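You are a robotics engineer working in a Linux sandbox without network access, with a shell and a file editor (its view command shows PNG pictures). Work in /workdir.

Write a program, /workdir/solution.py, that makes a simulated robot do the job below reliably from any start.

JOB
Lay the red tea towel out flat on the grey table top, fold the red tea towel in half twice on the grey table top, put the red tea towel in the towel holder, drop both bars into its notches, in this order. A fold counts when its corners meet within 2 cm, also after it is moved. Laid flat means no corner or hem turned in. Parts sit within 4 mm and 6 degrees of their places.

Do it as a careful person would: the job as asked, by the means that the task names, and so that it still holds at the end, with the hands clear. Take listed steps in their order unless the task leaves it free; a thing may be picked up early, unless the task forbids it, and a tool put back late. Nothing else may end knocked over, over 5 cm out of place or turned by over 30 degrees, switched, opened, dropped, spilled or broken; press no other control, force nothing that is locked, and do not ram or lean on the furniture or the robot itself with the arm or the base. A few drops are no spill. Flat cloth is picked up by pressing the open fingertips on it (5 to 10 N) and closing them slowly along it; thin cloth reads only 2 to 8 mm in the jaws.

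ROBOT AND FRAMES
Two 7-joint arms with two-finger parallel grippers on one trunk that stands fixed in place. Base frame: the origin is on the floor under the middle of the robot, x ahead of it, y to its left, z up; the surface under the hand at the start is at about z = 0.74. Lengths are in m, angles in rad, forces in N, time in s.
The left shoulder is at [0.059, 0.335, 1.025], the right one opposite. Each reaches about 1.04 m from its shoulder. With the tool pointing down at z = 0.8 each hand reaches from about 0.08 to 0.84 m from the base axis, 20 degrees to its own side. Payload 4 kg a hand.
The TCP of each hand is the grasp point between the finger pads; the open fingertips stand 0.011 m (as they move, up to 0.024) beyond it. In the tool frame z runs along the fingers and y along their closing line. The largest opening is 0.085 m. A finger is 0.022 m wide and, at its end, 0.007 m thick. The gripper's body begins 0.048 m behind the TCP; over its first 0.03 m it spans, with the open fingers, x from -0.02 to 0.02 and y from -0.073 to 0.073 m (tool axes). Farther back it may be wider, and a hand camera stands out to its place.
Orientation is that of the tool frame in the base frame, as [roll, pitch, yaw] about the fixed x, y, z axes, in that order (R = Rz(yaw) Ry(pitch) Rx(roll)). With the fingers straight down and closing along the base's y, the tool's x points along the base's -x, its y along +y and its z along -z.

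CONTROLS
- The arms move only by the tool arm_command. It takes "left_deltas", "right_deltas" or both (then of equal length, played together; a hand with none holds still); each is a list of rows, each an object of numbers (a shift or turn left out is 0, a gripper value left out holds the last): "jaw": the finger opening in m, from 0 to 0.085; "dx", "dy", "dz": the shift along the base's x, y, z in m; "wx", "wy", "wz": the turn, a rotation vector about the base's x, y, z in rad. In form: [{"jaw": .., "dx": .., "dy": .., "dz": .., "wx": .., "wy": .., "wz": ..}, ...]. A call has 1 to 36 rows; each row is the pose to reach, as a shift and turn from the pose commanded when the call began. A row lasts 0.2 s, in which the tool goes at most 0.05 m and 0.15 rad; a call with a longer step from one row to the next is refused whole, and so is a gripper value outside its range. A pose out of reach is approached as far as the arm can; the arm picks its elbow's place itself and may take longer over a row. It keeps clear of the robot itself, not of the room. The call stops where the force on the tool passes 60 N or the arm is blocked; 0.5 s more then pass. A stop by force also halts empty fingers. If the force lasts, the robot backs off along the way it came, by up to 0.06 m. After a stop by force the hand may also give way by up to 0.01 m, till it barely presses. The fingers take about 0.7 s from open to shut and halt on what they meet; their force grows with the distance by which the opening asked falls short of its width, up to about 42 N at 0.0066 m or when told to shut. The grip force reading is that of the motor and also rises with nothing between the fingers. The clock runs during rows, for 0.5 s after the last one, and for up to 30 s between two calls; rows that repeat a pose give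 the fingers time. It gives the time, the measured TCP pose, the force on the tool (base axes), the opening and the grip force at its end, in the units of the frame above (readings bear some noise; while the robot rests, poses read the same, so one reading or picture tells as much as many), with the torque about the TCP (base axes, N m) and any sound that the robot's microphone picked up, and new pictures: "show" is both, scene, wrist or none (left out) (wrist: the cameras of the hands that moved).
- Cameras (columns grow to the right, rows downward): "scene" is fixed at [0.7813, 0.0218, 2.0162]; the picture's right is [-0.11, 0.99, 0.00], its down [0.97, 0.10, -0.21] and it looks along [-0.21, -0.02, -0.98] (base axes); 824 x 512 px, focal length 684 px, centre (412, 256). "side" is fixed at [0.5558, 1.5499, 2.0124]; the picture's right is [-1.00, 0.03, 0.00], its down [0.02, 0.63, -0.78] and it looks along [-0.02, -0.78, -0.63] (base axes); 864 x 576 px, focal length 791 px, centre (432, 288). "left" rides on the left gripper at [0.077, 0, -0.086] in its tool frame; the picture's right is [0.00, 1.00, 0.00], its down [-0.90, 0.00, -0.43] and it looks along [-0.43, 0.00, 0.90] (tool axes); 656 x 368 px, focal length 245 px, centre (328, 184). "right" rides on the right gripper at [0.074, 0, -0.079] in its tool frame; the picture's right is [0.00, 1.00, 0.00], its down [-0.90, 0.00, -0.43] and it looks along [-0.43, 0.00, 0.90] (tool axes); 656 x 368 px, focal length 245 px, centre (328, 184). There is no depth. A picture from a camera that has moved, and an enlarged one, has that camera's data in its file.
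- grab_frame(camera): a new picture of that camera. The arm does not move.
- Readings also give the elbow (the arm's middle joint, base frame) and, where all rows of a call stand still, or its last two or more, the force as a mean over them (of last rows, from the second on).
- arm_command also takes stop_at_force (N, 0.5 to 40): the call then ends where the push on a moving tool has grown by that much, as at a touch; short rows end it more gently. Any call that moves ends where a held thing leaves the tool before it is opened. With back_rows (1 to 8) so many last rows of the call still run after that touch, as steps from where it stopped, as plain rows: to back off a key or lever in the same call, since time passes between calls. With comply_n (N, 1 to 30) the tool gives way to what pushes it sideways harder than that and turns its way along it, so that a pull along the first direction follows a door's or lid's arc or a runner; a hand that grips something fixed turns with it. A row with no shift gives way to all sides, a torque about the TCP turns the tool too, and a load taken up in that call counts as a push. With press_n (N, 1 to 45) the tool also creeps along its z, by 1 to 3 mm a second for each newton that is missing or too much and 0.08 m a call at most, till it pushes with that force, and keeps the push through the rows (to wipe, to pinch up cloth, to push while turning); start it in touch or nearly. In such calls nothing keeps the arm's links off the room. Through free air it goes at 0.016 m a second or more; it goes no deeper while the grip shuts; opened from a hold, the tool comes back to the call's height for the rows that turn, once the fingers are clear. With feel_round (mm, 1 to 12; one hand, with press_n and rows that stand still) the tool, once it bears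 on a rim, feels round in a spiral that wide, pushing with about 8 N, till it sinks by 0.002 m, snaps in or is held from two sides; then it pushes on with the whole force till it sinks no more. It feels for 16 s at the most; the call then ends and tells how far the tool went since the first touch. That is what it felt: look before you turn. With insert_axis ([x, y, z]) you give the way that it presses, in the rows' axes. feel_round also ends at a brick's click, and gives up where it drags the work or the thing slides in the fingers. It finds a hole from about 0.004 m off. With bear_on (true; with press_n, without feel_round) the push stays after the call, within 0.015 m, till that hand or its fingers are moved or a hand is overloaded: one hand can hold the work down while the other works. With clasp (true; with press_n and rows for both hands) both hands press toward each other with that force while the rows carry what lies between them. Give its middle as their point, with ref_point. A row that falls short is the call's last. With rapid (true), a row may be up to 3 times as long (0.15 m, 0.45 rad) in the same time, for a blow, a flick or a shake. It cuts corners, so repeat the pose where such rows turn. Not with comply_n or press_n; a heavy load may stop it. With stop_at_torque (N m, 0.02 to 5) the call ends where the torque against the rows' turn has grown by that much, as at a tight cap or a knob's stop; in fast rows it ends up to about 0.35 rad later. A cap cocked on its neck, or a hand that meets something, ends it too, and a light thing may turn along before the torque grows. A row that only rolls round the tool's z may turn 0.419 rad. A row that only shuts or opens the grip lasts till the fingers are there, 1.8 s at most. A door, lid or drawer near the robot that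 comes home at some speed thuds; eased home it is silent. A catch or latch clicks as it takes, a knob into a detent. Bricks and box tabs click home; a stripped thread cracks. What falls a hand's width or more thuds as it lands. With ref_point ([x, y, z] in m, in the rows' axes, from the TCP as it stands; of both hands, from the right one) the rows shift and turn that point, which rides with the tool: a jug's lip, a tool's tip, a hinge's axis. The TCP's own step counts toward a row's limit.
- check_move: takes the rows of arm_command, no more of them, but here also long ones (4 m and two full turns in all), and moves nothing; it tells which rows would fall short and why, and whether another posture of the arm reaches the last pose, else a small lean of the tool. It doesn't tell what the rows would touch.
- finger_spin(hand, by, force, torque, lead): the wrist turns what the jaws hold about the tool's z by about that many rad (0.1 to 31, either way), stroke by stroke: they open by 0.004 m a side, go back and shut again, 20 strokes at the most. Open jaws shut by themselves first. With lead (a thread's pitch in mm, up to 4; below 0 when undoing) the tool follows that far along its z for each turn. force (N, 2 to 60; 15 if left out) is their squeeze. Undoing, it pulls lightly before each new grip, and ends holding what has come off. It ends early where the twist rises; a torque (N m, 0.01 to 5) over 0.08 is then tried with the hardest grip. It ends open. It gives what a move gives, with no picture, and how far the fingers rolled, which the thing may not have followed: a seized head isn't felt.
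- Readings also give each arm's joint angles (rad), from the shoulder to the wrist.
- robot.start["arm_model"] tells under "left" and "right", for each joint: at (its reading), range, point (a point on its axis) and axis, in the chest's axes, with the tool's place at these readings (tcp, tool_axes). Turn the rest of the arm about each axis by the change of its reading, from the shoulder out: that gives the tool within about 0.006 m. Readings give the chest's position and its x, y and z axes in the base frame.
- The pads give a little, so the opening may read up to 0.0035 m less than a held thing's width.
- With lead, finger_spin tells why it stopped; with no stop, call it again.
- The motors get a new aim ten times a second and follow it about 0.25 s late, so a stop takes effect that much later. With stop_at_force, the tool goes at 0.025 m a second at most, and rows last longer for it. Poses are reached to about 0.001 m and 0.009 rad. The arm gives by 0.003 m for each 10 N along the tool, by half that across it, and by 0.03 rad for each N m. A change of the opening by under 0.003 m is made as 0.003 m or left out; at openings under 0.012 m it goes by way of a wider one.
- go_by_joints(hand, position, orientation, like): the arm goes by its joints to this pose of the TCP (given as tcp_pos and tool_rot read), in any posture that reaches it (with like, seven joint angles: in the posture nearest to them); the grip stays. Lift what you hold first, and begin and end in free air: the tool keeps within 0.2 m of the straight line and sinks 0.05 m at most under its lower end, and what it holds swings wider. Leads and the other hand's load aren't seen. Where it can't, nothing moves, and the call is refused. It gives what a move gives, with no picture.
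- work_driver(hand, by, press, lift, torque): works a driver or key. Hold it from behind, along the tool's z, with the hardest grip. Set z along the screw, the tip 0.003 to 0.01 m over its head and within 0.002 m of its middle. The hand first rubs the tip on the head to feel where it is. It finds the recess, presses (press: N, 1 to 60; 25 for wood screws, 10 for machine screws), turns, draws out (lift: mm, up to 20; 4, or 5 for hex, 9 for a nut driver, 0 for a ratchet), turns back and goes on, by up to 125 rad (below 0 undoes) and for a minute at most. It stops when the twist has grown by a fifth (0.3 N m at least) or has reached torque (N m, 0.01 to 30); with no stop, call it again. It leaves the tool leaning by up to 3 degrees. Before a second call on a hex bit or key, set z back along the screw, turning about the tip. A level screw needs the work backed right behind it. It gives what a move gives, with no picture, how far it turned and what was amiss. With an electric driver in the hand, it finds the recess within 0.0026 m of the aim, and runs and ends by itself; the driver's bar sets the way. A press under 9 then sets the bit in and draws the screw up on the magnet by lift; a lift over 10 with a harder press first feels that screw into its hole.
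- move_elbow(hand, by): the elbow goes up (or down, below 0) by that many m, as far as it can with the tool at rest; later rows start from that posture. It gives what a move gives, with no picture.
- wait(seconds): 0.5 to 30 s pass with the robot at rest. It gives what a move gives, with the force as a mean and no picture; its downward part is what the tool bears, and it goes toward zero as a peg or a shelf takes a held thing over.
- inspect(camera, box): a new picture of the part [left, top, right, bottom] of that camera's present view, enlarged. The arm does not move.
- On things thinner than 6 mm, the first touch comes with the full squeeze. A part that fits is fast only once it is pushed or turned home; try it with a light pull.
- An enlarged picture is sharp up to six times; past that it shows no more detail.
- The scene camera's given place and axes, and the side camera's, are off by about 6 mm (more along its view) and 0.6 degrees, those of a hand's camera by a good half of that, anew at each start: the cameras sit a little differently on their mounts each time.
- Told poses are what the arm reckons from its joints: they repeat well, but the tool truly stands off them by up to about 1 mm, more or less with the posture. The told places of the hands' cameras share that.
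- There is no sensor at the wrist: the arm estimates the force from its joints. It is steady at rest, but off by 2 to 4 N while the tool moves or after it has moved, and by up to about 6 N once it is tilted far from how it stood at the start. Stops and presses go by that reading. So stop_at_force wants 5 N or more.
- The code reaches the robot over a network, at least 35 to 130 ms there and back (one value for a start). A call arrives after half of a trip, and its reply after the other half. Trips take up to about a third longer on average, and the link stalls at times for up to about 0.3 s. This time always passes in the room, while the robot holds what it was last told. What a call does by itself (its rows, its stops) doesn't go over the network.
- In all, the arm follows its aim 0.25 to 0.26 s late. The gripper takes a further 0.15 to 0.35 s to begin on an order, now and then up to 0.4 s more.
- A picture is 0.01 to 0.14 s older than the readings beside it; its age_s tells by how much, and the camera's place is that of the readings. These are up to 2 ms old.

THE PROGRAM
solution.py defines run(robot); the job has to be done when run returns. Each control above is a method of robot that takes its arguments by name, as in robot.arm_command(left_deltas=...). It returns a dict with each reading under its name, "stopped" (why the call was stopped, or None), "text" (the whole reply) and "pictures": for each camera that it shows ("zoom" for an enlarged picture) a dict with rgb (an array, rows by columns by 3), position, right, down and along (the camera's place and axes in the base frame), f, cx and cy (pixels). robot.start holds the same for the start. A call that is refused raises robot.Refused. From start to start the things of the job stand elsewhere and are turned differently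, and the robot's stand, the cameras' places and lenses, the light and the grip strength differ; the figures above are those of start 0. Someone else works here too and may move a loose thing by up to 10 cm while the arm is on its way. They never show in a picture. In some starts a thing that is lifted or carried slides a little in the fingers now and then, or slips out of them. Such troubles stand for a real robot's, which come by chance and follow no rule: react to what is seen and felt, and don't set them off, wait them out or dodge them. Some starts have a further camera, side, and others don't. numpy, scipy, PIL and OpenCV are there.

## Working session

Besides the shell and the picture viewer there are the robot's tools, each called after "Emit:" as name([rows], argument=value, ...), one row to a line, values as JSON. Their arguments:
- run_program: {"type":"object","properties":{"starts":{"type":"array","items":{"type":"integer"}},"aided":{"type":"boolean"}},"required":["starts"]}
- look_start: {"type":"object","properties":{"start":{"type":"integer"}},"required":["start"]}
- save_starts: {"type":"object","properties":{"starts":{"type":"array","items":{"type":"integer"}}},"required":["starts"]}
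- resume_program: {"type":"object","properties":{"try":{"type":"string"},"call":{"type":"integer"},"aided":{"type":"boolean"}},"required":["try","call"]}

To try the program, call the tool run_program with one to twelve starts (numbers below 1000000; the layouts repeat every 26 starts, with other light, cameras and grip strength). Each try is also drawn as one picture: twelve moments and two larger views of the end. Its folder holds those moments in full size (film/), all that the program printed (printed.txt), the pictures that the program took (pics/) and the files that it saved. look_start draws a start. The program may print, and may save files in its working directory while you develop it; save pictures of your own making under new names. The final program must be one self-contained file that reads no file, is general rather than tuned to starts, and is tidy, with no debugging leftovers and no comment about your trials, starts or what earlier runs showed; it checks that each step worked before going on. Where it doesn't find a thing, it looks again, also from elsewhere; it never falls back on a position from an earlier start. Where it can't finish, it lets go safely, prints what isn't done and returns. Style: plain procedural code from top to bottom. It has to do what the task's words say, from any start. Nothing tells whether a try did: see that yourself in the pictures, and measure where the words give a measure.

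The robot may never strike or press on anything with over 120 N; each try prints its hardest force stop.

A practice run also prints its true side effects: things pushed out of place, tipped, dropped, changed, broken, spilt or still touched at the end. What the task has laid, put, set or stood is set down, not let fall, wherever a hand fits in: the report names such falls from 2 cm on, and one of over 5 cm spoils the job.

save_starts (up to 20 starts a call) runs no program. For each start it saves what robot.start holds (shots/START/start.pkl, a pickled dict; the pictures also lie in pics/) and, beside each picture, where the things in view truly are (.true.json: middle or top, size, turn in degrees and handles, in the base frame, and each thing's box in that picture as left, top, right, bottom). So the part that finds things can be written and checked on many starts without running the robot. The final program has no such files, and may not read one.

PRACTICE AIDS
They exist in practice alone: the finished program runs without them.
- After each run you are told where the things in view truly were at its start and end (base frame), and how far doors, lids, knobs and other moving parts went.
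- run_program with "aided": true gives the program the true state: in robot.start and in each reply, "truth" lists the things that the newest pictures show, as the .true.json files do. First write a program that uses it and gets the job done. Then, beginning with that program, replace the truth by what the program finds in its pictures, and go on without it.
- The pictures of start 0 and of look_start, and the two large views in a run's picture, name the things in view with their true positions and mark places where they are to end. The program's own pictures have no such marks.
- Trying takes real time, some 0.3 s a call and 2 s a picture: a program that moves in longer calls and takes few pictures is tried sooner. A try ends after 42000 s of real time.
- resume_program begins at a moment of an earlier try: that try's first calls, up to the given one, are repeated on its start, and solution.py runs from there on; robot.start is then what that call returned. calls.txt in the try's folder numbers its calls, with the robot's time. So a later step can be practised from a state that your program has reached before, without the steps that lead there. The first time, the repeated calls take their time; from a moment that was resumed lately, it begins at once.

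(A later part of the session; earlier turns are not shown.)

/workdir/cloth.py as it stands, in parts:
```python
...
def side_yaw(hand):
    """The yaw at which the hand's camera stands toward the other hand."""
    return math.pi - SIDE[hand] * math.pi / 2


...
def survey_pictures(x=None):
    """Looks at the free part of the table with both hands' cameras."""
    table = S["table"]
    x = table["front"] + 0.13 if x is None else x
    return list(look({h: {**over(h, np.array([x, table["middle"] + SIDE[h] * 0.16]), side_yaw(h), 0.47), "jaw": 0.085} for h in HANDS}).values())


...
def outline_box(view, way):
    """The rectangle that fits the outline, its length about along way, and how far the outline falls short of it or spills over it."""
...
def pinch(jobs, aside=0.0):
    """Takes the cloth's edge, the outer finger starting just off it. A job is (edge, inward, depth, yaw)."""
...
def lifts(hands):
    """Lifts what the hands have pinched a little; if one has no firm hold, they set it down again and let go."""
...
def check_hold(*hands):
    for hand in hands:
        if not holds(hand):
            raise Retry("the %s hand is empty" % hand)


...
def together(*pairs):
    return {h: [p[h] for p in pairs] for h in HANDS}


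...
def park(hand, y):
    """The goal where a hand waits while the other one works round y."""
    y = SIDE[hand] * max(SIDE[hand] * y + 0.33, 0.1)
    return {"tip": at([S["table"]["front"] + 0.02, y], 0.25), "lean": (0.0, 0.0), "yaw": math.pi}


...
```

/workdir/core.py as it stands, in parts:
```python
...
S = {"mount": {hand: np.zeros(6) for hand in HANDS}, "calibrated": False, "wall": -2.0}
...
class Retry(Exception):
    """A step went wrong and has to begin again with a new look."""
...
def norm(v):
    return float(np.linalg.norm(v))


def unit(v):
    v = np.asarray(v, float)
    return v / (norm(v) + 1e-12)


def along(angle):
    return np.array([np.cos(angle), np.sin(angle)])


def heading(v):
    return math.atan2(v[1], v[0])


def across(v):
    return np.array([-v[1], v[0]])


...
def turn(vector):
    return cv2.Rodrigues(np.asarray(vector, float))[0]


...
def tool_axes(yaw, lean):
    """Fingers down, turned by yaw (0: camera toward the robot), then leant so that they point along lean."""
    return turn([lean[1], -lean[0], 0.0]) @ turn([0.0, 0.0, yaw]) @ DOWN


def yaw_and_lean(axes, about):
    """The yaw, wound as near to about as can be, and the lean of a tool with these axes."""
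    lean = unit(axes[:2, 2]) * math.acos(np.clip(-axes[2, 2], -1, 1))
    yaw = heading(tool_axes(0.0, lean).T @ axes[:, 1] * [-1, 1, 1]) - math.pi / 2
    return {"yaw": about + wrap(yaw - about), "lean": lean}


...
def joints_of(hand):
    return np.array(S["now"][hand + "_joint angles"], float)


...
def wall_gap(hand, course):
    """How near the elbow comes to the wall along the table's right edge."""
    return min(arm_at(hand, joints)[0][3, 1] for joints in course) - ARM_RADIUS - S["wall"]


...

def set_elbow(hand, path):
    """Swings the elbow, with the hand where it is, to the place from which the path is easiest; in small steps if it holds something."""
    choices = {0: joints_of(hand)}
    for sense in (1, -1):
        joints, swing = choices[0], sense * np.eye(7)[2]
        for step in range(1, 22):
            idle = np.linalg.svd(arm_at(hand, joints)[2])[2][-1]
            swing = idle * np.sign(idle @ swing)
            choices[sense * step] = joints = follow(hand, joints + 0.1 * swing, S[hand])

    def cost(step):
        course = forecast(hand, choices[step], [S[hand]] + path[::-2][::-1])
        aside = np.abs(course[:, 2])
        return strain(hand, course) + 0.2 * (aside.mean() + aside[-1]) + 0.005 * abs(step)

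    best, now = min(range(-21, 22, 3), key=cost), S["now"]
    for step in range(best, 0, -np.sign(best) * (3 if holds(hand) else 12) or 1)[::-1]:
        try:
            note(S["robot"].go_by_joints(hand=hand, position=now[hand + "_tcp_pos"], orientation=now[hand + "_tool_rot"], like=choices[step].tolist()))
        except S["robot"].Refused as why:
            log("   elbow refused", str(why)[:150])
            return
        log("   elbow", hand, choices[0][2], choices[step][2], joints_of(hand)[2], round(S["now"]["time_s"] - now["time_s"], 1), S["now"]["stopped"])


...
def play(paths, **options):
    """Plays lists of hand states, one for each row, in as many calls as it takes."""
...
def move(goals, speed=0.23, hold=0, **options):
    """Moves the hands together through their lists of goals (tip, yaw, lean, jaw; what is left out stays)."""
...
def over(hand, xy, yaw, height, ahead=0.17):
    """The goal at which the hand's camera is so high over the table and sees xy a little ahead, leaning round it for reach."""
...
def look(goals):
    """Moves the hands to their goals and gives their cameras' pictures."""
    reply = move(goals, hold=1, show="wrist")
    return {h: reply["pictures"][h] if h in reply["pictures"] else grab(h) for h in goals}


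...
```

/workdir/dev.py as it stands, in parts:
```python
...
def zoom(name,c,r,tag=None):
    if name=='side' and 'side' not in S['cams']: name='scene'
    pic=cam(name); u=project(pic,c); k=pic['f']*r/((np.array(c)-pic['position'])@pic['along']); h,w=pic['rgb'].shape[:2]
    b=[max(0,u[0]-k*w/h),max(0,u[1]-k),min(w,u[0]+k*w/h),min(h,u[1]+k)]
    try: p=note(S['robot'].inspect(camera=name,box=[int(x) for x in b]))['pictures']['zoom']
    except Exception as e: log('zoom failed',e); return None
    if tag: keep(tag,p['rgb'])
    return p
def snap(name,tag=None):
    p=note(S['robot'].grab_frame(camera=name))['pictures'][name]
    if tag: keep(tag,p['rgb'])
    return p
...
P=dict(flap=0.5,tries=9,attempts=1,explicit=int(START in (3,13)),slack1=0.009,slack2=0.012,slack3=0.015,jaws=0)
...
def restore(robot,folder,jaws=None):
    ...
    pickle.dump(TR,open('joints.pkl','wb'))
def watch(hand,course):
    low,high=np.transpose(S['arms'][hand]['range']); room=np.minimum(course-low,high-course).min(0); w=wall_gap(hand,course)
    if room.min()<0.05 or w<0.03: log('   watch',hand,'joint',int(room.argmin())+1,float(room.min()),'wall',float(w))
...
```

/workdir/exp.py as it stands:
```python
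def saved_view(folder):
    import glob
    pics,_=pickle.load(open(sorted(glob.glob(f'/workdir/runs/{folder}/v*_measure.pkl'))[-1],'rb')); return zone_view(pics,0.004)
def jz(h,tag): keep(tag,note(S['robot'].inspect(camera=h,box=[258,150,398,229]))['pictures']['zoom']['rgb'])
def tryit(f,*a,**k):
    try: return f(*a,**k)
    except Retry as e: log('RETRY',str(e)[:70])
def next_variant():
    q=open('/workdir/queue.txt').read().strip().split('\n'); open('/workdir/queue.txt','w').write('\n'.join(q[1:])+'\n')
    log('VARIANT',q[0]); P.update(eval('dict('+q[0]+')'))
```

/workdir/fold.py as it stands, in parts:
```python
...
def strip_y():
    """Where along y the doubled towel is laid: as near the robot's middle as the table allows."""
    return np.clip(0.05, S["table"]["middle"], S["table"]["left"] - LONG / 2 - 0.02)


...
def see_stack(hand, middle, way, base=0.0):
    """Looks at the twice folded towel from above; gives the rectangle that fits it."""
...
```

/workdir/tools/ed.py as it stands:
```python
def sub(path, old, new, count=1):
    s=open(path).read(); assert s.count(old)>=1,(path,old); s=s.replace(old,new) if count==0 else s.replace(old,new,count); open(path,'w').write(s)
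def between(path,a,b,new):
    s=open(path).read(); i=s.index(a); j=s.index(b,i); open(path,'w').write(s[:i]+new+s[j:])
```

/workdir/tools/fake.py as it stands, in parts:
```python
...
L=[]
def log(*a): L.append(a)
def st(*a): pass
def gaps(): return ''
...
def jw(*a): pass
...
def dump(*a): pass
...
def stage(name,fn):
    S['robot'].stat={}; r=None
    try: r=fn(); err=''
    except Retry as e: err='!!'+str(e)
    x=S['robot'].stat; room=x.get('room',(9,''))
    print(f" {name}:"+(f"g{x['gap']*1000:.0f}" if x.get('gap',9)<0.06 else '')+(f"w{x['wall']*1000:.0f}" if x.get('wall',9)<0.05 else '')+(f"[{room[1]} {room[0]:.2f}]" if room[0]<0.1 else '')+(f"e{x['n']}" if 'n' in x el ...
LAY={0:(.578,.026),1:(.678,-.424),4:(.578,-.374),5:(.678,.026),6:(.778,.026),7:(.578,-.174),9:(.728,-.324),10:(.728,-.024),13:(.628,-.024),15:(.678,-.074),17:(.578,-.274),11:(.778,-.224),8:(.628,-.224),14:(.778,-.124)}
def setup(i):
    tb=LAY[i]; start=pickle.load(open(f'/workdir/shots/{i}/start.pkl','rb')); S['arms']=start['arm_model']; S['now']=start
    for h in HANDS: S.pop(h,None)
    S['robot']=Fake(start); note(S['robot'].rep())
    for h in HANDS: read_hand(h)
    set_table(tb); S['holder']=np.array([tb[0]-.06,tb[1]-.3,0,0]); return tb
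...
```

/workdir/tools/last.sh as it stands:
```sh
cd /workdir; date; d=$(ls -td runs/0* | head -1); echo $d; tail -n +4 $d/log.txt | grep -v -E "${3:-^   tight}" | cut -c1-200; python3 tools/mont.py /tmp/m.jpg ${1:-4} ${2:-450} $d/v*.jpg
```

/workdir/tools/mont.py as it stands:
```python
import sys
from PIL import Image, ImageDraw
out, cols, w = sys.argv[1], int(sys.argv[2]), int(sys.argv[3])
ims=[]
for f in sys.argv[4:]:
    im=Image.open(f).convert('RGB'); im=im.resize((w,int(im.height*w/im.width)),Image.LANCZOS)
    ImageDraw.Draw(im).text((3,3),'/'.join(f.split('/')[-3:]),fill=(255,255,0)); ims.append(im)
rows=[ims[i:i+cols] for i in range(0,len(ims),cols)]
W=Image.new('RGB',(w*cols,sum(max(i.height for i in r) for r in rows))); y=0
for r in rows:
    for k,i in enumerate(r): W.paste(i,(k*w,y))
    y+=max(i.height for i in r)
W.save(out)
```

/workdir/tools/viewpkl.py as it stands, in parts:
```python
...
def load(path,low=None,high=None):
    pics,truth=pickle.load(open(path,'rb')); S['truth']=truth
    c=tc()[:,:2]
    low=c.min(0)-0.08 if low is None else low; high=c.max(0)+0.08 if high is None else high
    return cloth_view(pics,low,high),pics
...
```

```bash
cd /workdir; for d in runs/024*; do echo $d; grep -n -A30 FOLD1 $d/log.txt | grep -E "^\S+(\[|gaps|box|AGAIN|FOLD2)" | cut -c1-170 | head -14; done
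```

```text
runs/024_start0
runs/024_start13
69-[survey] t=165.3 real=936 l:[0.499, 0.343, 1.103] y90 w=0.0849 F=[-1.0, -0.6, 1.1] r:[0.5, 0.03, 1.103] y270 w=0.0852 F=[-0.8, 0.4, -0.8]
71-box [0.455, 0.185] 90.3 0.4977 0.1807 0.0078 0.0054 [0.005, 0.005, 0.001, 0.008] [0.502, 0.191] free 1.0
72-gaps [0.009, 0.004, 0.495, 0.489, 0.497, 0.487]
73-box [0.455, 0.184] 90.2 0.4938 0.179 0.0074 0.0064 [0.006, 0.005, 0.001, 0.006] [0.499, 0.191] free 1.0
76-[shut] t=183.2 real=1038 l:[0.527, 0.184, 0.743] y180 w=0.0051 F=[-1.2, 0.7, 7.9] r:[0.394, 0.187, 0.746] y180 w=0.0039 F=[-2.2, 2.8, 8.2]
80-[fold2] t=187.8 real=1072 l:[0.358, 0.294, 1.035] y270 w=0.0048 F=[0.4, -0.2, 0.6] r:[0.36, 0.161, 1.034] y270 w=0.0021 F=[-2.5, 0.7, -1.0]
83-[fold2] t=190.4 real=1091 l:[0.245, 0.294, 0.89] y270 w=0.0048 F=[-1.6, -0.6, -0.3] r:[0.245, 0.164, 0.889] y270 w=0.0021 F=[-1.6, 1.5, -1.5]
86-[fold2] t=194.7 real=1131 l:[0.613, 0.15, 0.752] y225 w=0.0048 F=[-1.2, 0.2, 0.4] r:[0.522, 0.059, 0.753] y225 w=0.0024 F=[-2.1, 0.5, 1.7]
89-FOLD2
91-gaps [0.095, 0.109, 0.011, 0.011, 0.101, 0.103]
92-box [0.491, 0.19] -54.1 0.2757 0.1817 0.0346 0.0297 [0.04, 0.01, 0.008, 0.017] [0.299, 0.217] free 1.0
93-[stack] t=206.5 real=1168 l:[0.422, 0.435, 0.99] y225 w=0.03 F=[-0.5, 0.4, 0.9] r:[0.469, 0.181, 0.951] y225 w=0.0852 F=[-1.9, 1.1, -0.7]
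95-[shut] t=212.2 real=1210 l:[0.421, 0.435, 0.99] y225 w=0.03 F=[-0.9, 1.1, 0.1] r:[0.552, 0.111, 0.744] y216 w=0.0072 F=[-0.2, -1.5, 6.4]
runs/024_start18
71-[survey] t=170.2 real=826 l:[0.593, 0.368, 1.103] y90 w=0.0853 F=[0.7, -0.1, 0.0] r:[0.558, 0.03, 1.098] y270 w=0.0853 F=[-0.5, 1.3, 0.2]
73-box [0.548, 0.212] 90.7 0.5009 0.1806 0.0064 0.0062 [0.001, 0.007, 0.003, 0.008] [0.506, 0.19] free 1.0
74-gaps [0.012, 0.008, 0.497, 0.485, 0.497, 0.485]
75-box [0.548, 0.213] 90.7 0.4979 0.1779 0.006 0.0058 [0.001, 0.006, 0.003, 0.007] [0.502, 0.188] free 1.0
78-[shut] t=189.4 real=917 l:[0.62, 0.213, 0.743] y180 w=0.0068 F=[-1.0, -0.4, 8.6] r:[0.488, 0.213, 0.745] y181 w=0.0061 F=[-3.4, -0.4, 7.7]
82-[fold2] t=194.6 real=968 l:[0.506, 0.289, 1.035] y270 w=0.0061 F=[0.8, 0.3, -0.3] r:[0.507, 0.158, 1.035] y270 w=0.0048 F=[-1.5, -0.3, -0.1]
85-[fold2] t=197.1 real=994 l:[0.394, 0.288, 0.889] y270 w=0.0061 F=[1.5, 0.4, 0.3] r:[0.392, 0.161, 0.89] y270 w=0.0048 F=[0.3, 0.2, 1.3]
88-[fold2] t=201.4 real=1036 l:[0.76, 0.144, 0.752] y225 w=0.0061 F=[0.1, 0.8, -0.5] r:[0.672, 0.054, 0.754] y225 w=0.0031 F=[-1.7, 1.4, 4.5]
91-FOLD2
93-gaps [0.011, 0.009, 0.008, 0.013, 0.011, 0.016]
94-box [0.636, 0.164] -43.4 0.2502 0.1806 0.0058 0.0028 [0.006, 0.001, 0.003, 0.008] [0.255, 0.185] free 1.0
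95-[stack] t=213.9 real=1070 l:[0.513, 0.462, 0.989] y225 w=0.0299 F=[-0.4, -0.8, 0.3] r:[0.591, 0.152, 0.942] y225 w=0.0847 F=[-0.7, 1.4, 0.0]
97-[shut] t=220.3 real=1112 l:[0.512, 0.462, 0.99] y225 w=0.0299 F=[-1.1, -1.3, -0.5] r:[0.701, 0.107, 0.745] y227 w=0.0068 F=[0.9, -2.1, 6.7]
100-[carry] t=222.9 real=1143 l:[0.513, 0.462, 0.989] y225 w=0.0299 F=[-0.7, -0.8, -0.1] r:[0.76, -0.012, 0.802] y215 w=0.0031 F=[-1.0, 0.9, -0.2]
runs/024_start3
84-[survey] t=209.6 real=1168 l:[0.489, -0.073, 1.101] y90 w=0.0852 F=[0.3, 0.6, 0.6] r:[0.499, -0.395, 1.104] y270 w=0.0852 F=[0.2, -0.4, 0.6]
86-box [0.454, -0.238] 89.7 0.4923 0.1809 0.0083 0.006 [0.0, 0.008, 0.0, 0.005] [0.499, 0.192] free 1.0
87-gaps [0.016, 0.008, 0.49, 0.482, 0.493, 0.479]
88-box [0.454, -0.238] 89.7 0.4907 0.1786 0.0078 0.0076 [0.0, 0.008, 0.001, 0.004] [0.498, 0.192] free 1.0
91-[shut] t=226.4 real=1305 l:[0.392, -0.241, 0.745] y179 w=0.0032 F=[-0.1, 0.2, 7.7] r:[0.526, -0.239, 0.743] y180 w=0.004 F=[-0.2, -0.4, 7.3]
95-[fold2] t=231.1 real=1356 l:[0.409, 0.018, 1.033] y90 w=0.0032 F=[-3.3, -0.1, -0.7] r:[0.408, -0.115, 1.036] y90 w=0.004 F=[-1.1, -0.3, 0.0]
98-[fold2] t=233.5 real=1382 l:[0.295, 0.015, 0.89] y90 w=0.0032 F=[-1.3, 1.7, -2.0] r:[0.295, -0.115, 0.889] y90 w=0.004 F=[-1.5, 0.8, 1.3]
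101-[fold2] t=237.8 real=1436 l:[0.665, -0.13, 0.754] y45 w=0.0029 F=[0.9, 2.1, 2.4] r:[0.571, -0.221, 0.752] y45 w=0.004 F=[-0.2, -0.2, 2.2]
104-FOLD2
106-gaps [0.018, 0.012, 0.005, 0.018, 0.012, 0.018]
107-box [0.552, -0.095] -45.3 0.2496 0.1805 0.0048 0.0045 [0.004, 0.007, 0.005, 0.006] [0.255, 0.187] free 1.0
108-[stack] t=252.1 real=1478 l:[0.421, 0.199, 0.991] y45 w=0.03 F=[-0.6, 1.5, -0.9] r:[0.521, -0.095, 0.953] y225 w=0.0852 F=[-0.3, 0.4, 0.5]
110-[shut] t=257.8 real=1513 l:[0.42, 0.199, 0.991] y45 w=0.03 F=[-0.6, 1.4, -1.7] r:[0.616, -0.157, 0.746] y225 w=0.0065 F=[1.1, -2.5, 9.4]
112-[carry] t=262.9 real=1567 l:[0.421, 0.199, 0.991] y45 w=0.03 F=[-0.5, 1.6, -1.5] r:[0.635, -0.454, 0.844] y185 w=0.0029 F=[0.5, 1.2, 0.2]
runs/024_start4
70-[survey] t=173.5 real=839 l:[0.501, -0.027, 1.103] y90 w=0.0851 F=[-0.1, -0.8, 0.0] r:[0.5, -0.339, 1.104] y270 w=0.0851 F=[-0.8, -0.3, 0.1]
72-box [0.457, -0.182] 89.2 0.4964 0.179 0.0082 0.0076 [0.0, 0.006, 0.005, 0.008] [0.504, 0.193] free 1.0
73-gaps [0.01, 0.005, 0.492, 0.495, 0.496, 0.491]
74-box [0.457, -0.182] 89.2 0.4935 0.1784 0.008 0.0069 [0.0, 0.007, 0.003, 0.008] [0.5, 0.191] free 1.0
77-[shut] t=186.5 real=890 l:[0.396, -0.182, 0.745] y179 w=0.0025 F=[-1.8, -0.1, 9.1] r:[0.529, -0.182, 0.743] y179 w=0.0039 F=[-2.1, 1.0, 8.6]
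81-[fold2] t=191.2 real=930 l:[0.31, 0.016, 1.036] y90 w=0.002 F=[1.1, -0.6, 0.3] r:[0.31, -0.116, 1.035] y90 w=0.0036 F=[-0.9, -0.6, -0.2]
84-[fold2] t=194.4 real=959 l:[0.196, 0.015, 0.89] y90 w=0.002 F=[-0.2, -1.0, 1.7] r:[0.196, -0.115, 0.89] y90 w=0.0036 F=[-1.6, -0.8, -0.5]
87-[fold2] t=199.0 real=1010 l:[0.564, -0.129, 0.751] y45 w=0.002 F=[-0.9, -0.3, 3.2] r:[0.472, -0.222, 0.751] y45 w=0.0036 F=[-0.9, 0.1, 2.2]
90-FOLD2
92-gaps [0.125, 0.112, 0.004, 0.014, 0.115, 0.122]
93-box [0.43, -0.106] -29.6 0.2822 0.1825 0.0355 0.0374 [0.007, 0.044, 0.026, 0.013] [0.309, 0.228] free 1.0
94-[stack] t=212.4 real=1050 l:[0.42, 0.2, 0.989] y45 w=0.03 F=[-0.1, -1.1, 1.2] r:[0.422, -0.095, 0.953] y225 w=0.0851 F=[-2.4, 1.0, -0.1]
96-[shut] t=218.9 real=1075 l:[0.42, 0.2, 0.99] y45 w=0.03 F=[0.3, -1.0, 0.9] r:[0.521, -0.156, 0.744] y240 w=0.0081 F=[2.4, -0.3, 7.6]
runs/024_start9
103-[survey] t=237.9 real=1341 l:[0.537, 0.018, 1.101] y90 w=0.0853 F=[0.3, 0.0, 1.2] r:[0.543, -0.298, 1.103] y270 w=0.0853 F=[0.4, 0.3, -0.2]
105-box [0.5, -0.139] 90.0 0.503 0.1793 0.0119 0.0052 [0.0, 0.005, 0.008, 0.014] [0.511, 0.189] free 1.0
106-gaps [0.016, 0.016, 0.486, 0.495, 0.502, 0.479]
107-box [0.5, -0.139] 90.0 0.5 0.1771 0.0113 0.0063 [0.0, 0.005, 0.007, 0.013] [0.51, 0.189] free 1.0
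111-[shut] t=261.1 real=1514 l:[0.441, -0.141, 0.744] y180 w=0.005 F=[1.5, -0.7, 8.2] r:[0.57, -0.139, 0.743] y180 w=0.0032 F=[0.5, -0.1, 7.6]
117-[fold2] t=264.9 real=1557 l:[0.438, -0.138, 0.836] y180 w=0.0025 F=[0.2, -2.1, 0.3] r:[0.565, -0.14, 0.855] y180 w=0.0032 F=[-0.5, -0.6, -1.1]
121-[end] t=264.9 real=1557 l:[0.438, -0.138, 0.836] y180 w=0.0025 F=[0.2, -2.1, 0.3] r:[0.565, -0.14, 0.855] y180 w=0.0032 F=[-0.5, -0.6, -1.1]
123-gaps [0.015, 0.016, 0.331, 0.342, 0.347, 0.326] [] [([0.426, -0.622, 0.751], -179.0, 0), ([0.494, -0.623, 0.751], -176.0, 0)]
```

```bash
cd /workdir; cat >> exp.py <<'E'
def raise_end(strip):
    way, out, view = strip["way"], -across(strip["way"]), strip["view"]
    point = strip["middle"] + out * (strip["breadth"] / 2 - 0.03)
    point = point - way * (edge_from(view, point, -way, 0.012) - 0.03)
    corner = point - 0.03 * way + out * edge_from(view, point, out, 0.012)
    inward = unit(way - out)
    move({"right": park("right", corner[1])})
    for depth in (0.04, 0.046, 0.052):
        pinch({"left": (corner, inward, depth, heading(inward) - math.pi / 2)}); jw('left','E')
        if lifts(["left"]):
            break
    else:
        raise Retry("no E")
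    spot = S["left"]["tip"][:2]
    move({"left": [{"tip": at(spot + [-0.02, 0.03], 0.15), "lean": (0.0, 0.0)}, {"tip": at(spot + [-0.05, P['fy']], P['fh']), "yaw": math.pi / 2}]}, speed=0.15, hold=2)
    st("flag")
def flag_truth():
    c=tc(); tip=S['left']['tip']; k=c[np.argsort(np.linalg.norm(c-tip,axis=1))[:2]]; return k.mean(0)
def take_flag(corner):
    top = S["left"]["tip"]
    hem = unit(corner - top)
    ahead = np.array([0.0, math.cos(P['pitch']), -math.sin(P['pitch'])])
    tip = corner + 0.028 * ahead + [0,0,0.018]
    lean = (0.0, math.pi / 2 - P['pitch'])
    move({"right": [{"tip": tip - 0.14 * ahead + [0, 0, 0.08], "yaw": 1.5 * math.pi, "jaw": 0.07}, {"tip": tip - 0.09 * ahead, "lean": lean}]})
    st('before'); pics('before')
    move({"right": {"tip": tip}}, speed=0.1); pics('in')
    play({'right':[{**S['right'],'jaw':0.07*k} for k in list(np.linspace(1,0,7)[1:])+[0.0]*2]}); st('K'); pics('K')
def pics(tag):
    if P.get('fake'): return
    for h in HANDS:
        p=snap(h,tag+h[0]); dump(tag+h[0],p)
def abreast(xy, height, course, span, tilt=0.0):
    left, goals = across(along(course)), {}
    for hand, aside in (("left", P['la']), ("right", P['ra'])):
        yaw = side_yaw(hand) + course
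        axes = turn(np.r_[-left * tilt, 0.0]) @ tool_axes(yaw, -SIDE[hand] * left * aside)
        goals[hand] = {"tip": at(xy + SIDE[hand] * left * span / 2, height), **yaw_and_lean(axes, yaw)}
    return goals
def level():
    top, low = S["left"]["tip"], S["right"]["tip"]
    span, near = norm(top - low), S["table"]["near"]
    y = np.clip(0.0, S["table"]["right"] + 0.14, S["table"]["left"] - 0.13)
    end = abreast(np.array([near + 0.1, y]), 0.54, 0.0, span)
    legs = []
    for part in (0.25, 0.5, 0.75, 1.0):
        middle = (top + low) / 2 * (1 - part) + part * at([near + 0.1, y], 0.54)
        way = unit(unit(top - low) * (1 - part) + part * np.array([0, 1.0, 0]))
        legs.append({h: {"tip": middle + SIDE[h] * way * span / 2, "lean": S[h]["lean"] * (1 - part) + part * end[h]["lean"]} for h in HANDS})
    move(together(*legs), speed=0.15, hold=2); st("level"); log('span',span,gaps()); pics('level')
    check_hold(*HANDS)
    return span, y
def lay_strip(span, y):
    near = S["table"]["near"]
    x0 = max(near + 0.05, P['x0'])
    move(together(*[abreast(np.array([x, y]), z, 0.0, span) for x, z in ((near - 0.04, 0.54), (near - 0.04, 0.33))]), speed=0.2); st("over")
    move(together(*[abreast(np.array([x, y]), z, 0.0, span) for x, z in ((near + 0.06, 0.27), (x0 + 0.33, 0.25))]), speed=0.15); st("drawn"); log(gaps()); pics('drawn')
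    check_hold(*HANDS)
    return np.array([x0, y])
def end_truth():
    c=tc(); return c[np.argsort(c[:,2])[:2]].mean(0)[:2]
def fold_back(hem_corner, span):
    hands=(S['left']['tip']+S['right']['tip'])[:2]/2
    course=0.0
    for _ in range(3):
        goal = hem_corner + across(along(course)) * (0.016 + span / 2)
        course = heading(hands - goal)
    log('goal',goal,course)
    legs=[abreast(goal + along(course) * d, z, course, span, tilt) for d,z,tilt in ((0.27,0.215,0.0),(0.2,0.19,0.0),(0.12,0.12,0.15),(0.06,0.06,0.35),(P['short'],P['low'],P['tilt']))]
    move(together(*legs[:3]),speed=0.15); st('half'); pics('half')
    move(together(*legs[3:]),speed=0.1); st('landed'); log(gaps()); pics('landed')
    move({h: [{"jaw": 0.025}, {}, {}, {}, {"tip": S[h]["tip"] + np.r_[-0.03*along(course), 0.02]}, {"tip": at(S[h]["tip"][:2]-0.03*along(course), 0.12)}] for h in HANDS}); st('free'); log(gaps())
    move({"left": park("left", goal[1] + 0.1)})
    return goal + along(course) * 0.125, along(course)
P.update(fy=0.12,fh=0.27,pitch=0.1,la=0.45,ra=0.3,x0=0.47,short=0.022,low=0.018,tilt=0.5)
E
cat > tools/fake3.py <<'E'
import sys
argv=sys.argv; __name__='x'
exec(open('/workdir/tools/fake.py').read())
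P['fake']=1
for kv in argv[1:]: P[kv.split('=')[0]]=float(kv.split('=')[1])
for i in LAY:
    tb=setup(i); T=S['table']; print(tb,end='')
    m=np.array([T['front']+SHORT/4,strip_y()]); survey_pictures(); look({h: over(h, m+[0,SIDE[h]*.2], side_yaw(h), 0.27, 0.2) for h in HANDS})
    sp=dict(middle=m,way=along(math.pi/2),length=.494,breadth=.178,view=0)
    edge_from=lambda v,p,w,b:.247 if abs(w[1])>.5 else .03
    stage('E',lambda:raise_end(sp))
    stage('K',lambda:take_flag(S['left']['tip']+[0,-.05,-.14]))
    r=stage('lv',level)
    if r:
        g=stage('lay',lambda:lay_strip(*r))
        if g is not None: stage('fb',lambda:fold_back(g-[0,.085],r[0]))
    print([l for l in L if 'winding' in l[0] or 'off' in l[0]][:2] or ''); L.clear()
E
time python3 tools/fake3.py
```

```text
(0.578, 0.026) E: K:e1!!the arms would meet lv:e1!!the right hand is empty
(0.678, -0.424) E: K:g21e1 lv:g35 lay:g27 fb:g26e6
(0.578, -0.374) E: K:g7e1 lv:g29 lay:g27 fb:g27e8
(0.678, 0.026) E: K:e2!!the arms would meet lv:e2!!the right hand is empty
(0.778, 0.026) E: K:e2d4!!the arms would meet lv:e1d4!!the right hand is empty
(0.578, -0.174) E: K:e1!!the arms would meet lv:!!the right hand is empty
(0.728, -0.324) E: K:!!the arms would meet lv:[l6 0.09]!!the right hand is empty
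(0.728, -0.024) E: K:e1!!the arms would meet lv:e1!!the right hand is empty
(0.628, -0.024) E: K:e1!!the arms would meet lv:e1!!the right hand is empty
(0.678, -0.074) E: K:e1!!the arms would meet lv:!!the right hand is empty
(0.578, -0.274) E: K:!!the arms would meet lv:!!the right hand is empty
(0.778, -0.224) E: K:e1!!the arms would meet lv:[r6 0.08]!!the right hand is empty
(0.628, -0.224) E: K:e1!!the arms would meet lv:!!the right hand is empty
(0.778, -0.124) E: K:e1d4!!the arms would meet lv:e1!!the right hand is empty
real	0m8.111s
user	0m8.121s
sys	0m0.084s
```

```bash
cd /workdir; python3 - <<'E'
exec(open('tools/ed.py').read())
sub('exp.py','''[{"tip": tip - 0.14 * ahead + [0, 0, 0.08], "yaw": 1.5 * math.pi, "jaw": 0.07}, {"tip": tip - 0.09 * ahead, "lean": lean}]''','''[{"tip": tip - 0.18 * ahead + [0, 0, 0.08], "yaw": 1.5 * math.pi, "jaw": 0.07, "lean": (0.0, 0.7)}, {"tip": tip - 0.09 * ahead, "lean": lean}]''')
sub('tools/fake3.py',"    r=stage('lv',level)","    print(np.round(joints_of('right'),1),np.round(S['right']['lean'],2),end='')\n    r=stage('lv',level)")
sub('tools/fake3.py',"    print([l for","    print([np.round(joints_of(h)[2],1) for h in HANDS],[np.round(S[h]['lean'],2).tolist() for h in HANDS],end='')\n    print([l for")
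E
python3 tools/fake3.py | sed 's/np.float64//g'; python3 -c "
import pickle;s=pickle.load(open('shots/0/start.pkl','rb'));print(s['arm_model']['right']['range'])"
```

```text
(0.578, 0.026) E: K:[r7 0.05]e2[ 0.4  1.1  0.3  1.9 -1.9  1.7  2.9] [0.   1.47] lv:g29 lay:g27w48[l6 0.09]e3 fb:g26[(-0.3), (0.0)] [[0.0, 0.0], [0.48, 0.32]][('   winding', 'right', (6.8246275895177515), (4.71238898038469)), ('   winding', 'right', (6.8815647498115755), (4.712388974369574))]
(0.678, -0.424) E: K:e1[-0.8  1.1 -0.1  1.6 -0.9  1.7  2.7] [0.02 1.47] lv:g35 lay:g27 fb:g26e6[(-0.4), (-0.4)] [[0.0, 0.0], [0.48, 0.32]]
(0.578, -0.374) E: K:e1[-0.8  1.1 -0.3  1.7 -0.9  1.5  2.7] [0.   1.47] lv:g29 lay:g27 fb:g27e8[(-0.1), (-0.0)] [[0.0, -0.0], [0.48, 0.32]]
(0.678, 0.026) E: K:[r7 0.06]e2[ 0.4  1.1  0.3  1.9 -1.8  1.6  2.9] [0.   1.47] lv:g33[r6 0.08] lay:g27 fb:g26[r7 -0.30][(0.5), (0.3)] [[0.0, -0.0], [0.48, 0.32]][('   winding', 'right', (6.824458152303083), (4.71238898038469)), ('   winding', 'right', (6.885607967282901), (4.712388974145457))]
(0.778, 0.026) E: K:e1[ 0.1  1.1 -0.2  1.6 -1.6  1.3  2.7] [0.   1.47] lv:g45 lay:g27 fb:g27[(0.1), (-0.1)] [[0.0, -0.0], [0.48, 0.32]]
(0.578, -0.174) E: K:e1[-0.4  1.1 -0.3  1.9 -1.3  1.3  2.9] [0.   1.47] lv:g29 lay:g27 fb:g27e8[(-0.0), (-0.1)] [[0.0, -0.0], [0.48, 0.32]]
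(0.728, -0.324) E: K:[-0.7  1.2 -0.4  1.6 -0.9  1.4  2.6] [0.   1.47] lv:g38 lay:g27 fb:g27e6[(-0.6), (-0.1)] [[0.0, 0.0], [0.48, 0.32]]
(0.728, -0.024) E: K:e1[-0.   1.1 -0.1  1.8 -1.6  1.3  2.9] [0.   1.47] lv:g39 lay:g27 fb:g27[(-0.1), (-0.3)] [[0.0, -0.0], [0.48, 0.32]]
(0.628, -0.024) E: K:[r7 0.05]e3[ 0.3  1.1  0.3  2.  -1.7  1.7  3. ] [0.   1.47] lv:g33 lay:g27 fb:g27e5[(0.2), (-0.0)] [[0.0, -0.0], [0.48, 0.32]][('   winding', 'right', (6.7330976840194205), (4.71238898038469)), ('   winding', 'right', (6.887547162939773), (4.712388976734398))]
(0.678, -0.074) E: K:[r7 0.06]e1[-0.2  1.1 -0.3  1.9 -1.4  1.2  3. ] [0.   1.47] lv:g33 lay:g27 fb:g27[(0.7), (-0.2)] [[0.0, -0.0], [0.48, 0.32]][('   winding', 'right', (6.8007662090621155), (4.712388978113192)), ('   winding', 'right', (6.800766209061317), (4.712388978106733))]
(0.578, -0.274) E: K:[-0.7  1.1 -0.4  1.8 -1.   1.2  2.8] [0.   1.47] lv:g29 lay:g27 fb:g27e8[(0.1), (0.0)] [[0.0, -0.0], [0.48, 0.32]]
(0.778, -0.224) E: K:e1d4[-0.3  1.1 -0.   1.6 -1.3  1.6  2.7] [0.   1.47] lv:g45 lay:g27 fb:g27e6[(-0.5), (-0.4)] [[0.0, -0.0], [0.48, 0.32]]
(0.628, -0.224) E: K:e1[-0.4  1.1 -0.2  1.9 -1.2  1.4  2.9] [0.   1.47] lv:g33 lay:g27 fb:g27e8[(0.0), (-0.1)] [[0.0, -0.0], [0.48, 0.32]]
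(0.778, -0.124) E: K:e1d4[-0.2  1.1 -0.2  1.6 -1.3  1.4  2.7] [0.   1.47] lv:g45 lay:g27 fb:g27[(-0.1), (-0.3)] [[0.0, -0.0], [0.48, 0.32]]
[[-3.05433, 3.05433], [-2.19911, 2.19911], [-3.05433, 3.05433], [0.03491, 2.53073], [-3.05433, 3.05433], [-2.04204, 2.04204], [-3.05433, 3.05433]]
```

```bash
cd /workdir; python3 - <<'E'
exec(open('tools/ed.py').read())
sub('exp.py','''"yaw": 1.5 * math.pi, "jaw": 0.07, "lean": (0.0, 0.7)}''','''"yaw": 0.5 * math.pi, "jaw": 0.07, "lean": (0.0, 0.7)}''')
sub('exp.py','''yaw = side_yaw(hand) + course
        axes''','''yaw = math.pi / 2 + course
        axes''')
sub('exp.py',"fy=0.12,fh=0.27","fy=0.13,fh=0.31")
sub('core.py','''            set_elbow(hand, path)
''','''            log("   strain", hand, courses[hand][1:].min(0), courses[hand][1:].max(0), wall_gap(hand, courses[hand]))
            set_elbow(hand, path)
''')
sub('tools/fake3.py',"    print([l for","    if P.get('v'): [print('\\n   ',l[1],l[2].round(2),l[3].round(2),round(l[4],2),end='') for l in L if 'strain' in l[0]]\n    print([l for")
E
python3 tools/fake3.py v=1| sed 's/np.float64//g' | cut -c1-220
```

```text
(0.578, 0.026) E: K:[ 0.3  1.   0.1  1.9 -1.8  1.5 -0.2] [0.   1.47] lv:g57 lay:g55[l6 0.09]e2 fb:g53[(-0.3), (0.0)] [[0.0, 0.0], [0.48, 0.32]]
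    right [-0.38  0.43 -0.89  0.6   0.31  1.35  0.72] [ 0.57  0.72 -0.49  1.52  0.34  1.84  2.47] 0.01
    right [ 0.8  -0.18 -0.03  0.99 -0.25  1.16 -2.61] [ 0.96  0.07  0.13  1.9  -0.17  1.86 -2.35] 0.03[('   winding', 'right', (3.6198567389162157), (1.5707963267948966)), ('   winding', 'right', (3.7195662545467543), (1
(0.678, -0.424) E: K:[-0.7  1.  -0.1  1.6 -0.9  1.7 -0.4] [0.04 1.46] lv: lay:g55 fb:g54e6[(-0.4), (-0.4)] [[0.0, 0.0], [0.48, 0.32]]
    left [-0.24  0.65 -1.24  1.66 -1.4  -0.96  1.89] [ 0.52  1.24  0.23  2.2  -0.85  0.66  2.65] 1.08
(0.578, -0.374) E: K:[-0.6  1.  -0.   1.7 -1.   1.7 -0.4] [0.   1.47] lv:g56 lay:g55 fb:g55e8[(-0.1), (-0.1)] [[0.0, -0.0], [0.48, 0.32]]
    left [ 0.31  0.62 -0.06  1.72 -2.57  0.27  2.06] [ 0.62  0.75  0.31  2.32 -0.95  0.72  3.73] 0.99
    left [-0.97  0.18 -1.09  1.82  0.04 -0.11  0.1 ] [ 0.08  0.37 -0.43  2.32  0.41  1.19  0.7 ] 1.11
(0.678, 0.026) E: K:e1[ 0.1  1.  -0.2  1.9 -1.7  1.3 -0.2] [0.   1.47] lv:g60 lay:g55 fb:g53[(0.5), (-0.1)] [[0.0, -0.0], [0.48, 0.32]]
    right [-0.18  0.11 -0.28  1.74 -1.48  1.11 -1.3 ] [ 0.06  0.97 -0.02  2.   -0.06  1.25  0.  ] 0.03[('   winding', 'right', (3.6205580359488265), (1.5707963267948966)), ('   winding', 'right', (3.751009192956558), (1.
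(0.778, 0.026) E: K:e1[ 0.1  1.1 -0.2  1.6 -1.6  1.3 -0.5] [0.   1.47] lv: lay:g55 fb:g55[(0.1), (-0.1)] [[0.0, -0.0], [0.48, 0.32]]
    right [-0.2   0.33 -0.35  1.4  -1.36  1.16 -1.38] [ 0.06  1.06 -0.    1.64 -0.03  1.3  -0.04] 0.02
(0.578, -0.174) E: K:[-0.3  1.  -0.2  2.  -1.3  1.3 -0.2] [0.   1.47] lv:g56 lay:g55 fb:g55e8[(-0.1), (-0.1)] [[0.0, -0.0], [0.48, 0.32]]
    left [ 0.03  0.62 -0.46  1.72 -3.09  0.06  2.01] [ 0.39  0.78  0.19  2.3  -0.87  0.67  4.41] 0.86
    left [-1.13  0.24 -1.26  1.81  0.16 -0.12  0.04] [ 0.09  0.38 -0.39  2.32  0.63  1.21  0.53] 0.91
(0.728, -0.324) E: K:[r6 0.08][-0.3  1.   0.2  1.7 -1.2  1.8 -0.4] [0.   1.47] lv: lay:g55 fb:g55e7[(0.1), (-0.7)] [[0.0, -0.0], [0.48, 0.32]]
    left [-0.24  0.62 -0.69  1.72 -2.68  0.03  2.  ] [ 0.49  0.74  0.18  2.32 -0.86  0.67  3.9 ] 0.98
    left [-0.75  0.25 -0.95  1.69  0.04 -0.1   0.07] [ 0.02  0.38 -0.48  2.31  0.32  1.22  0.81] 1.07
(0.728, -0.024) E: K:[ 0.2  1.   0.2  1.8 -1.7  1.6 -0.4] [0.   1.47] lv:[r6 0.10] lay:g55 fb:g55[(-0.1), (-0.8)] [[0.0, -0.0], [0.48, 0.32]]
(0.628, -0.024) E: K:[ 0.1  1.   0.1  2.  -1.7  1.5 -0.2] [0.   1.47] lv:g60 lay:g55 fb:g55[(0.2), (-0.4)] [[0.0, -0.0], [0.48, 0.32]]
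    right [-0.53  0.39 -1.29  0.71  0.37  1.52  0.71] [ 0.41  0.7  -0.7   1.51  0.45  1.84  2.26] 0.04[('   winding', 'right', (3.6831975961797903), (1.570796324529955)), ('   winding', 'right', (3.683197596178737), (1.5
(0.678, -0.074) E: K:[-0.1  1.  -0.1  2.  -1.5  1.4 -0.2] [0.   1.47] lv:g60 lay:g55 fb:g55[(0.7), (-0.3)] [[0.0, -0.0], [0.48, 0.32]]
    right [-0.67  0.46 -1.3   0.87  0.41  1.61  0.75] [ 0.26  0.62 -0.76  1.39  0.45  1.78  2.44] 0.06[('   winding', 'right', (3.6223221352352204), (1.5707963255321502)), ('   winding', 'right', (3.622322135234216), (1.
(0.578, -0.274) E: K:[-0.3  1.   0.1  1.9 -1.2  1.7 -0.2] [0.   1.47] lv:g56 lay:g55 fb:g55e8[(0.1), (-0.2)] [[0.0, -0.0], [0.48, 0.32]]
    left [ 0.28  0.62 -0.08  1.72 -2.57  0.26  2.06] [ 0.6   0.75  0.3   2.32 -0.94  0.72  3.75] 0.9
    left [-1.01  0.19 -1.13  1.81  0.06 -0.11  0.1 ] [ 0.05  0.37 -0.44  2.32  0.44  1.2   0.69] 1.02
(0.778, -0.224) E: K:[-0.2  1.1 -0.   1.6 -1.3  1.6 -0.5] [0.   1.47] lv: lay:g55 fb:g55e6[(-0.5), (-0.4)] [[0.0, -0.0], [0.48, 0.32]]
    left [-0.3   0.64 -1.05  1.67 -1.33 -0.76  1.97] [ 0.36  1.13  0.16  2.25 -0.75  0.68  2.65] 0.91
(0.628, -0.224) E: K:[-0.4  1.  -0.3  1.9 -1.2  1.3 -0.3] [0.   1.47] lv:g60 lay:g55 fb:g55e8[(0.0), (-0.1)] [[0.0, -0.0], [0.48, 0.32]]
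    left [ 0.18  0.62 -0.22  1.72 -2.66  0.18  2.04] [ 0.51  0.74  0.25  2.32 -0.91  0.7   3.86] 0.87
    left [-1.07  0.22 -1.19  1.81  0.1  -0.11  0.07] [ 0.07  0.37 -0.42  2.32  0.53  1.2   0.62] 0.96
(0.778, -0.124) E: K:[-0.3  1.1 -0.4  1.6 -1.2  1.3 -0.5] [0.   1.47] lv: lay:g55 fb:g55[(-0.1), (-0.2)] [[0.0, -0.0], [0.48, 0.32]]
```

```bash
cd /workdir; cat > solution.py <<'E'
for f in ('core','find','cloth','fold','bars','main','dev','exp'): exec(open(f'/workdir/{f}.py').read())
def run(robot):
    restore(robot,'030_start13'); P['jaws']=1
    try:
        box=outline_box(saved_view('030_start13'),[0,1.])
        raise_end(box); zoom('scene',S['left']['tip']-[0,0,0.15],0.25,'flag')
        take_flag(flag_truth())
        span,y=level()
        lay_strip(span,y)
        middle,way=fold_back(end_truth(),span)
        see_stack('right',middle,way); st('stack')
    except (Trouble,Retry) as why: log('TROUBLE',why)
E
python3 tools/names.py core.py find.py cloth.py fold.py bars.py main.py dev.py exp.py solution.py; sed -i 's/def watch(hand,course):/def watch(hand,course):/' dev.py; python3 - <<'E'
exec(open('/workdir/tools/ed.py').read())
sub('/workdir/core.py','''            log("   strain", hand, courses[hand][1:].min(0), courses[hand][1:].max(0), wall_gap(hand, courses[hand]))
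''','''            if P.get("v"): log("   strain", hand, courses[hand][1:].min(0), courses[hand][1:].max(0), wall_gap(hand, courses[hand]))
''')
E
```

```text
unused: ['begin', 'drop_bars', 'find_holder', 'find_zone', 'jaws', 'jz', 'next_variant', 'on_plane', 'set_table', 'stow_towel', 'tryit']
```

Emit:
resume_program(try="030_start13", call=64, aided=true)

```text
start 13: the program ran to its end; ended at 282 s after 41 calls; force stops 0; side effects: none; picture: runs/061_start13/film.png
truly, at the start (base frame, m): red tea towel middle [0.476, 0.128, 0.765], its own corners [[0.43, 0.209, 0.746], [0.386, 0.098, 0.741], [0.46, 0.003, 0.782], [0.596, 0.232, 0.741]], 19% lying open; grey table top top [0.628, -0.024, 0.74], turned -90.0 degrees; towel holder top [0.568, -0.324, 0.748], turned -90.0 degrees; dark wooden bar middle [0.334, -0.237, 0.751], turned 6.0 degrees; dark wooden bar middle [0.403, -0.319, 0.751], turned -180.0 degrees; towel holder middle [0.568, -0.324, 0.77], turned -90.0 degrees
truly, at the end (base frame, m): red tea towel middle [0.62, 0.054, 0.744], its own corners [[0.51, -0.056, 0.747], [0.496, -0.01, 0.75], [0.521, -0.018, 0.76], [0.511, -0.017, 0.756]], 27% lying open; grey table top top [0.628, -0.024, 0.74], turned -90.0 degrees; towel holder top [0.568, -0.324, 0.748], turned -90.0 degrees; dark wooden bar middle [0.334, -0.237, 0.751], turned 6.0 degrees; dark wooden bar middle [0.403, -0.319, 0.751], turned -180.0 degrees; scrap dish middle [0.393, 0.584, 0.751], turned -90.0 degrees; tap handle middle [0.478, 0.724, 0.892], turned -90.0 degrees; ribbed cover nut middle [0.518, 0.724, 0.852], turned -90.0 degrees; towel holder middle [0.568, -0.324, 0.77], turned -90.0 degrees
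```

```bash
cd /workdir; bash tools/last.sh 4 480
```

```text
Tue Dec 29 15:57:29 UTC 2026
runs/061_start13
box [0.456, 0.19] 90.0 0.4936 0.1783 0.0079 0.0062 [0.001, 0.008, 0.003, 0.004] [0.501, 0.19] free 1.0
[shut] t=209.5 real=125 l:[0.523, -0.029, 0.743] y45 w=0.0024 F=[1.9, -1.5, 5.9] r:[0.389, -0.385, 0.99] y180 w=0.0852 F=[-2.1, 1.1, 0.5]
       [[0.369, 0.43, 0.754], [0.374, 0.425, 0.751], [0.382, -0.064, 0.741], [0.382, -0.059, 0.743]] 0.49 0.754 
[flag] t=214.1 real=230 l:[0.472, 0.102, 1.05] y90 w=0.0024 F=[0.4, 0.8, -1.3] r:[0.389, -0.385, 0.99] y180 w=0.0852 F=[-2.3, 0.9, 0.5]
       [[0.365, 0.383, 0.754], [0.37, 0.379, 0.751], [0.552, 0.079, 0.916], [0.535, 0.054, 0.922]] 0.26 1.063 
[before] t=218.7 real=333 l:[0.472, 0.102, 1.05] y90 w=0.0024 F=[-0.5, 0.8, -0.6] r:[0.543, 0.008, 0.944] y90 w=0.0699 F=[-3.4, -1.3, 0.1]
       [[0.365, 0.383, 0.754], [0.37, 0.379, 0.751], [0.554, 0.082, 0.918], [0.536, 0.052, 0.922]] 0.26 1.063 
[K] t=239.0 real=647 l:[0.472, 0.102, 1.05] y90 w=0.0024 F=[0.4, 1.1, -0.8] r:[0.545, 0.096, 0.934] y90 w=0.0033 F=[-2.2, -1.3, 2.5]
       [[0.365, 0.379, 0.754], [0.37, 0.374, 0.751], [0.546, 0.099, 0.935], [0.546, 0.088, 0.932]] 0.25 1.063 
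[level] t=243.5 real=686 l:[0.38, 0.111, 1.28] y90 w=0.0024 F=[-2.2, -0.9, -0.5] r:[0.38, -0.026, 1.28] y90 w=0.0033 F=[-2.1, 1.2, -1.0]
       [[0.396, -0.026, 0.806], [0.404, 0.025, 0.797], [0.382, -0.023, 1.277], [0.381, -0.03, 1.285]] 0.05 1.3 
span 0.1377 [0.052, 0.011, 0.479, 0.483, 0.471, 0.492]
[over] t=246.4 real=710 l:[0.239, 0.112, 1.071] y90 w=0.0024 F=[-1.2, -3.6, 0.5] r:[0.24, -0.026, 1.071] y90 w=0.0033 F=[-3.0, 2.5, 1.6]
       [[0.236, -0.032, 0.597], [0.244, 0.022, 0.587], [0.241, -0.023, 1.068], [0.24, -0.029, 1.076]] 0.05 1.091 
[drawn] t=251.8 real=753 l:[0.801, 0.112, 0.988] y90 w=0.0024 F=[-0.1, -1.1, -1.1] r:[0.8, -0.026, 0.989] y90 w=0.0033 F=[-1.5, 1.7, -0.5]
       [[0.513, -0.055, 0.746], [0.501, -0.008, 0.751], [0.802, -0.024, 0.986], [0.799, -0.031, 0.994]] 0.33 1.008 
[0.049, 0.011, 0.379, 0.382, 0.377, 0.385]
goal [0.51, 0.053] -0.0356
[half] t=254.7 real=780 l:[0.631, 0.118, 0.861] y86 w=0.0024 F=[-1.8, -1.7, 0.5] r:[0.626, -0.02, 0.861] y89 w=0.0033 F=[-1.8, 0.5, 0.3]
       [[0.513, -0.055, 0.746], [0.501, -0.008, 0.751], [0.628, -0.018, 0.858], [0.626, -0.024, 0.866]] 0.29 0.881 
   elbow left 0.337 0.1354 0.103 1.8 None
   elbow left 0.337 -0.0588 -0.054 2.9 None
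   elbow left 0.337 -0.2438 -0.272 4.3 None
   elbow left 0.337 -0.419 -0.438 5.7 None
   elbow left 0.337 -0.5847 -0.595 7.0 None
   elbow left 0.337 -0.7432 -0.742 8.3 None
   elbow left 0.337 -0.8974 -0.887 9.6 None
[landed] t=266.8 real=871 l:[0.534, 0.122, 0.758] y81 w=0.0024 F=[0.5, -0.6, 1.0] r:[0.53, -0.016, 0.758] y93 w=0.0033 F=[0.7, 1.4, -0.8]
       [[0.511, -0.055, 0.746], [0.499, -0.008, 0.751], [0.532, -0.014, 0.756], [0.528, -0.02, 0.763]] 0.28 0.776 
[0.049, 0.01, 0.042, 0.034, 0.047, 0.034]
[free] t=270.4 real=897 l:[0.505, 0.123, 0.86] y81 w=0.0252 F=[-0.9, -0.6, 0.3] r:[0.5, -0.015, 0.86] y92 w=0.0252 F=[-1.2, 0.1, -0.1]
       [[0.51, -0.056, 0.747], [0.496, -0.01, 0.75], [0.521, -0.018, 0.76], [0.511, -0.017, 0.756]] 0.27 0.767 
[0.048, 0.011, 0.04, 0.028, 0.042, 0.018]
   elbow left -0.66 -0.7918 -0.777 3.1 None
gaps [0.048, 0.011, 0.04, 0.028, 0.042, 0.018]
box [0.621, 0.05] 2.8 0.2522 0.1904 0.0118 0.0042 [0.012, 0.004, 0.008, 0.006] [0.258, 0.198] free 1.0
[stack] t=282.4 real=920 l:[0.39, 0.483, 0.99] y180 w=0.0252 F=[-0.5, 0.7, -0.1] r:[0.624, 0.029, 0.95] y268 w=0.0852 F=[-1.0, 1.4, -1.4]
       [[0.51, -0.056, 0.747], [0.496, -0.01, 0.75], [0.521, -0.018, 0.76], [0.511, -0.017, 0.756]] 0.27 0.767 
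```

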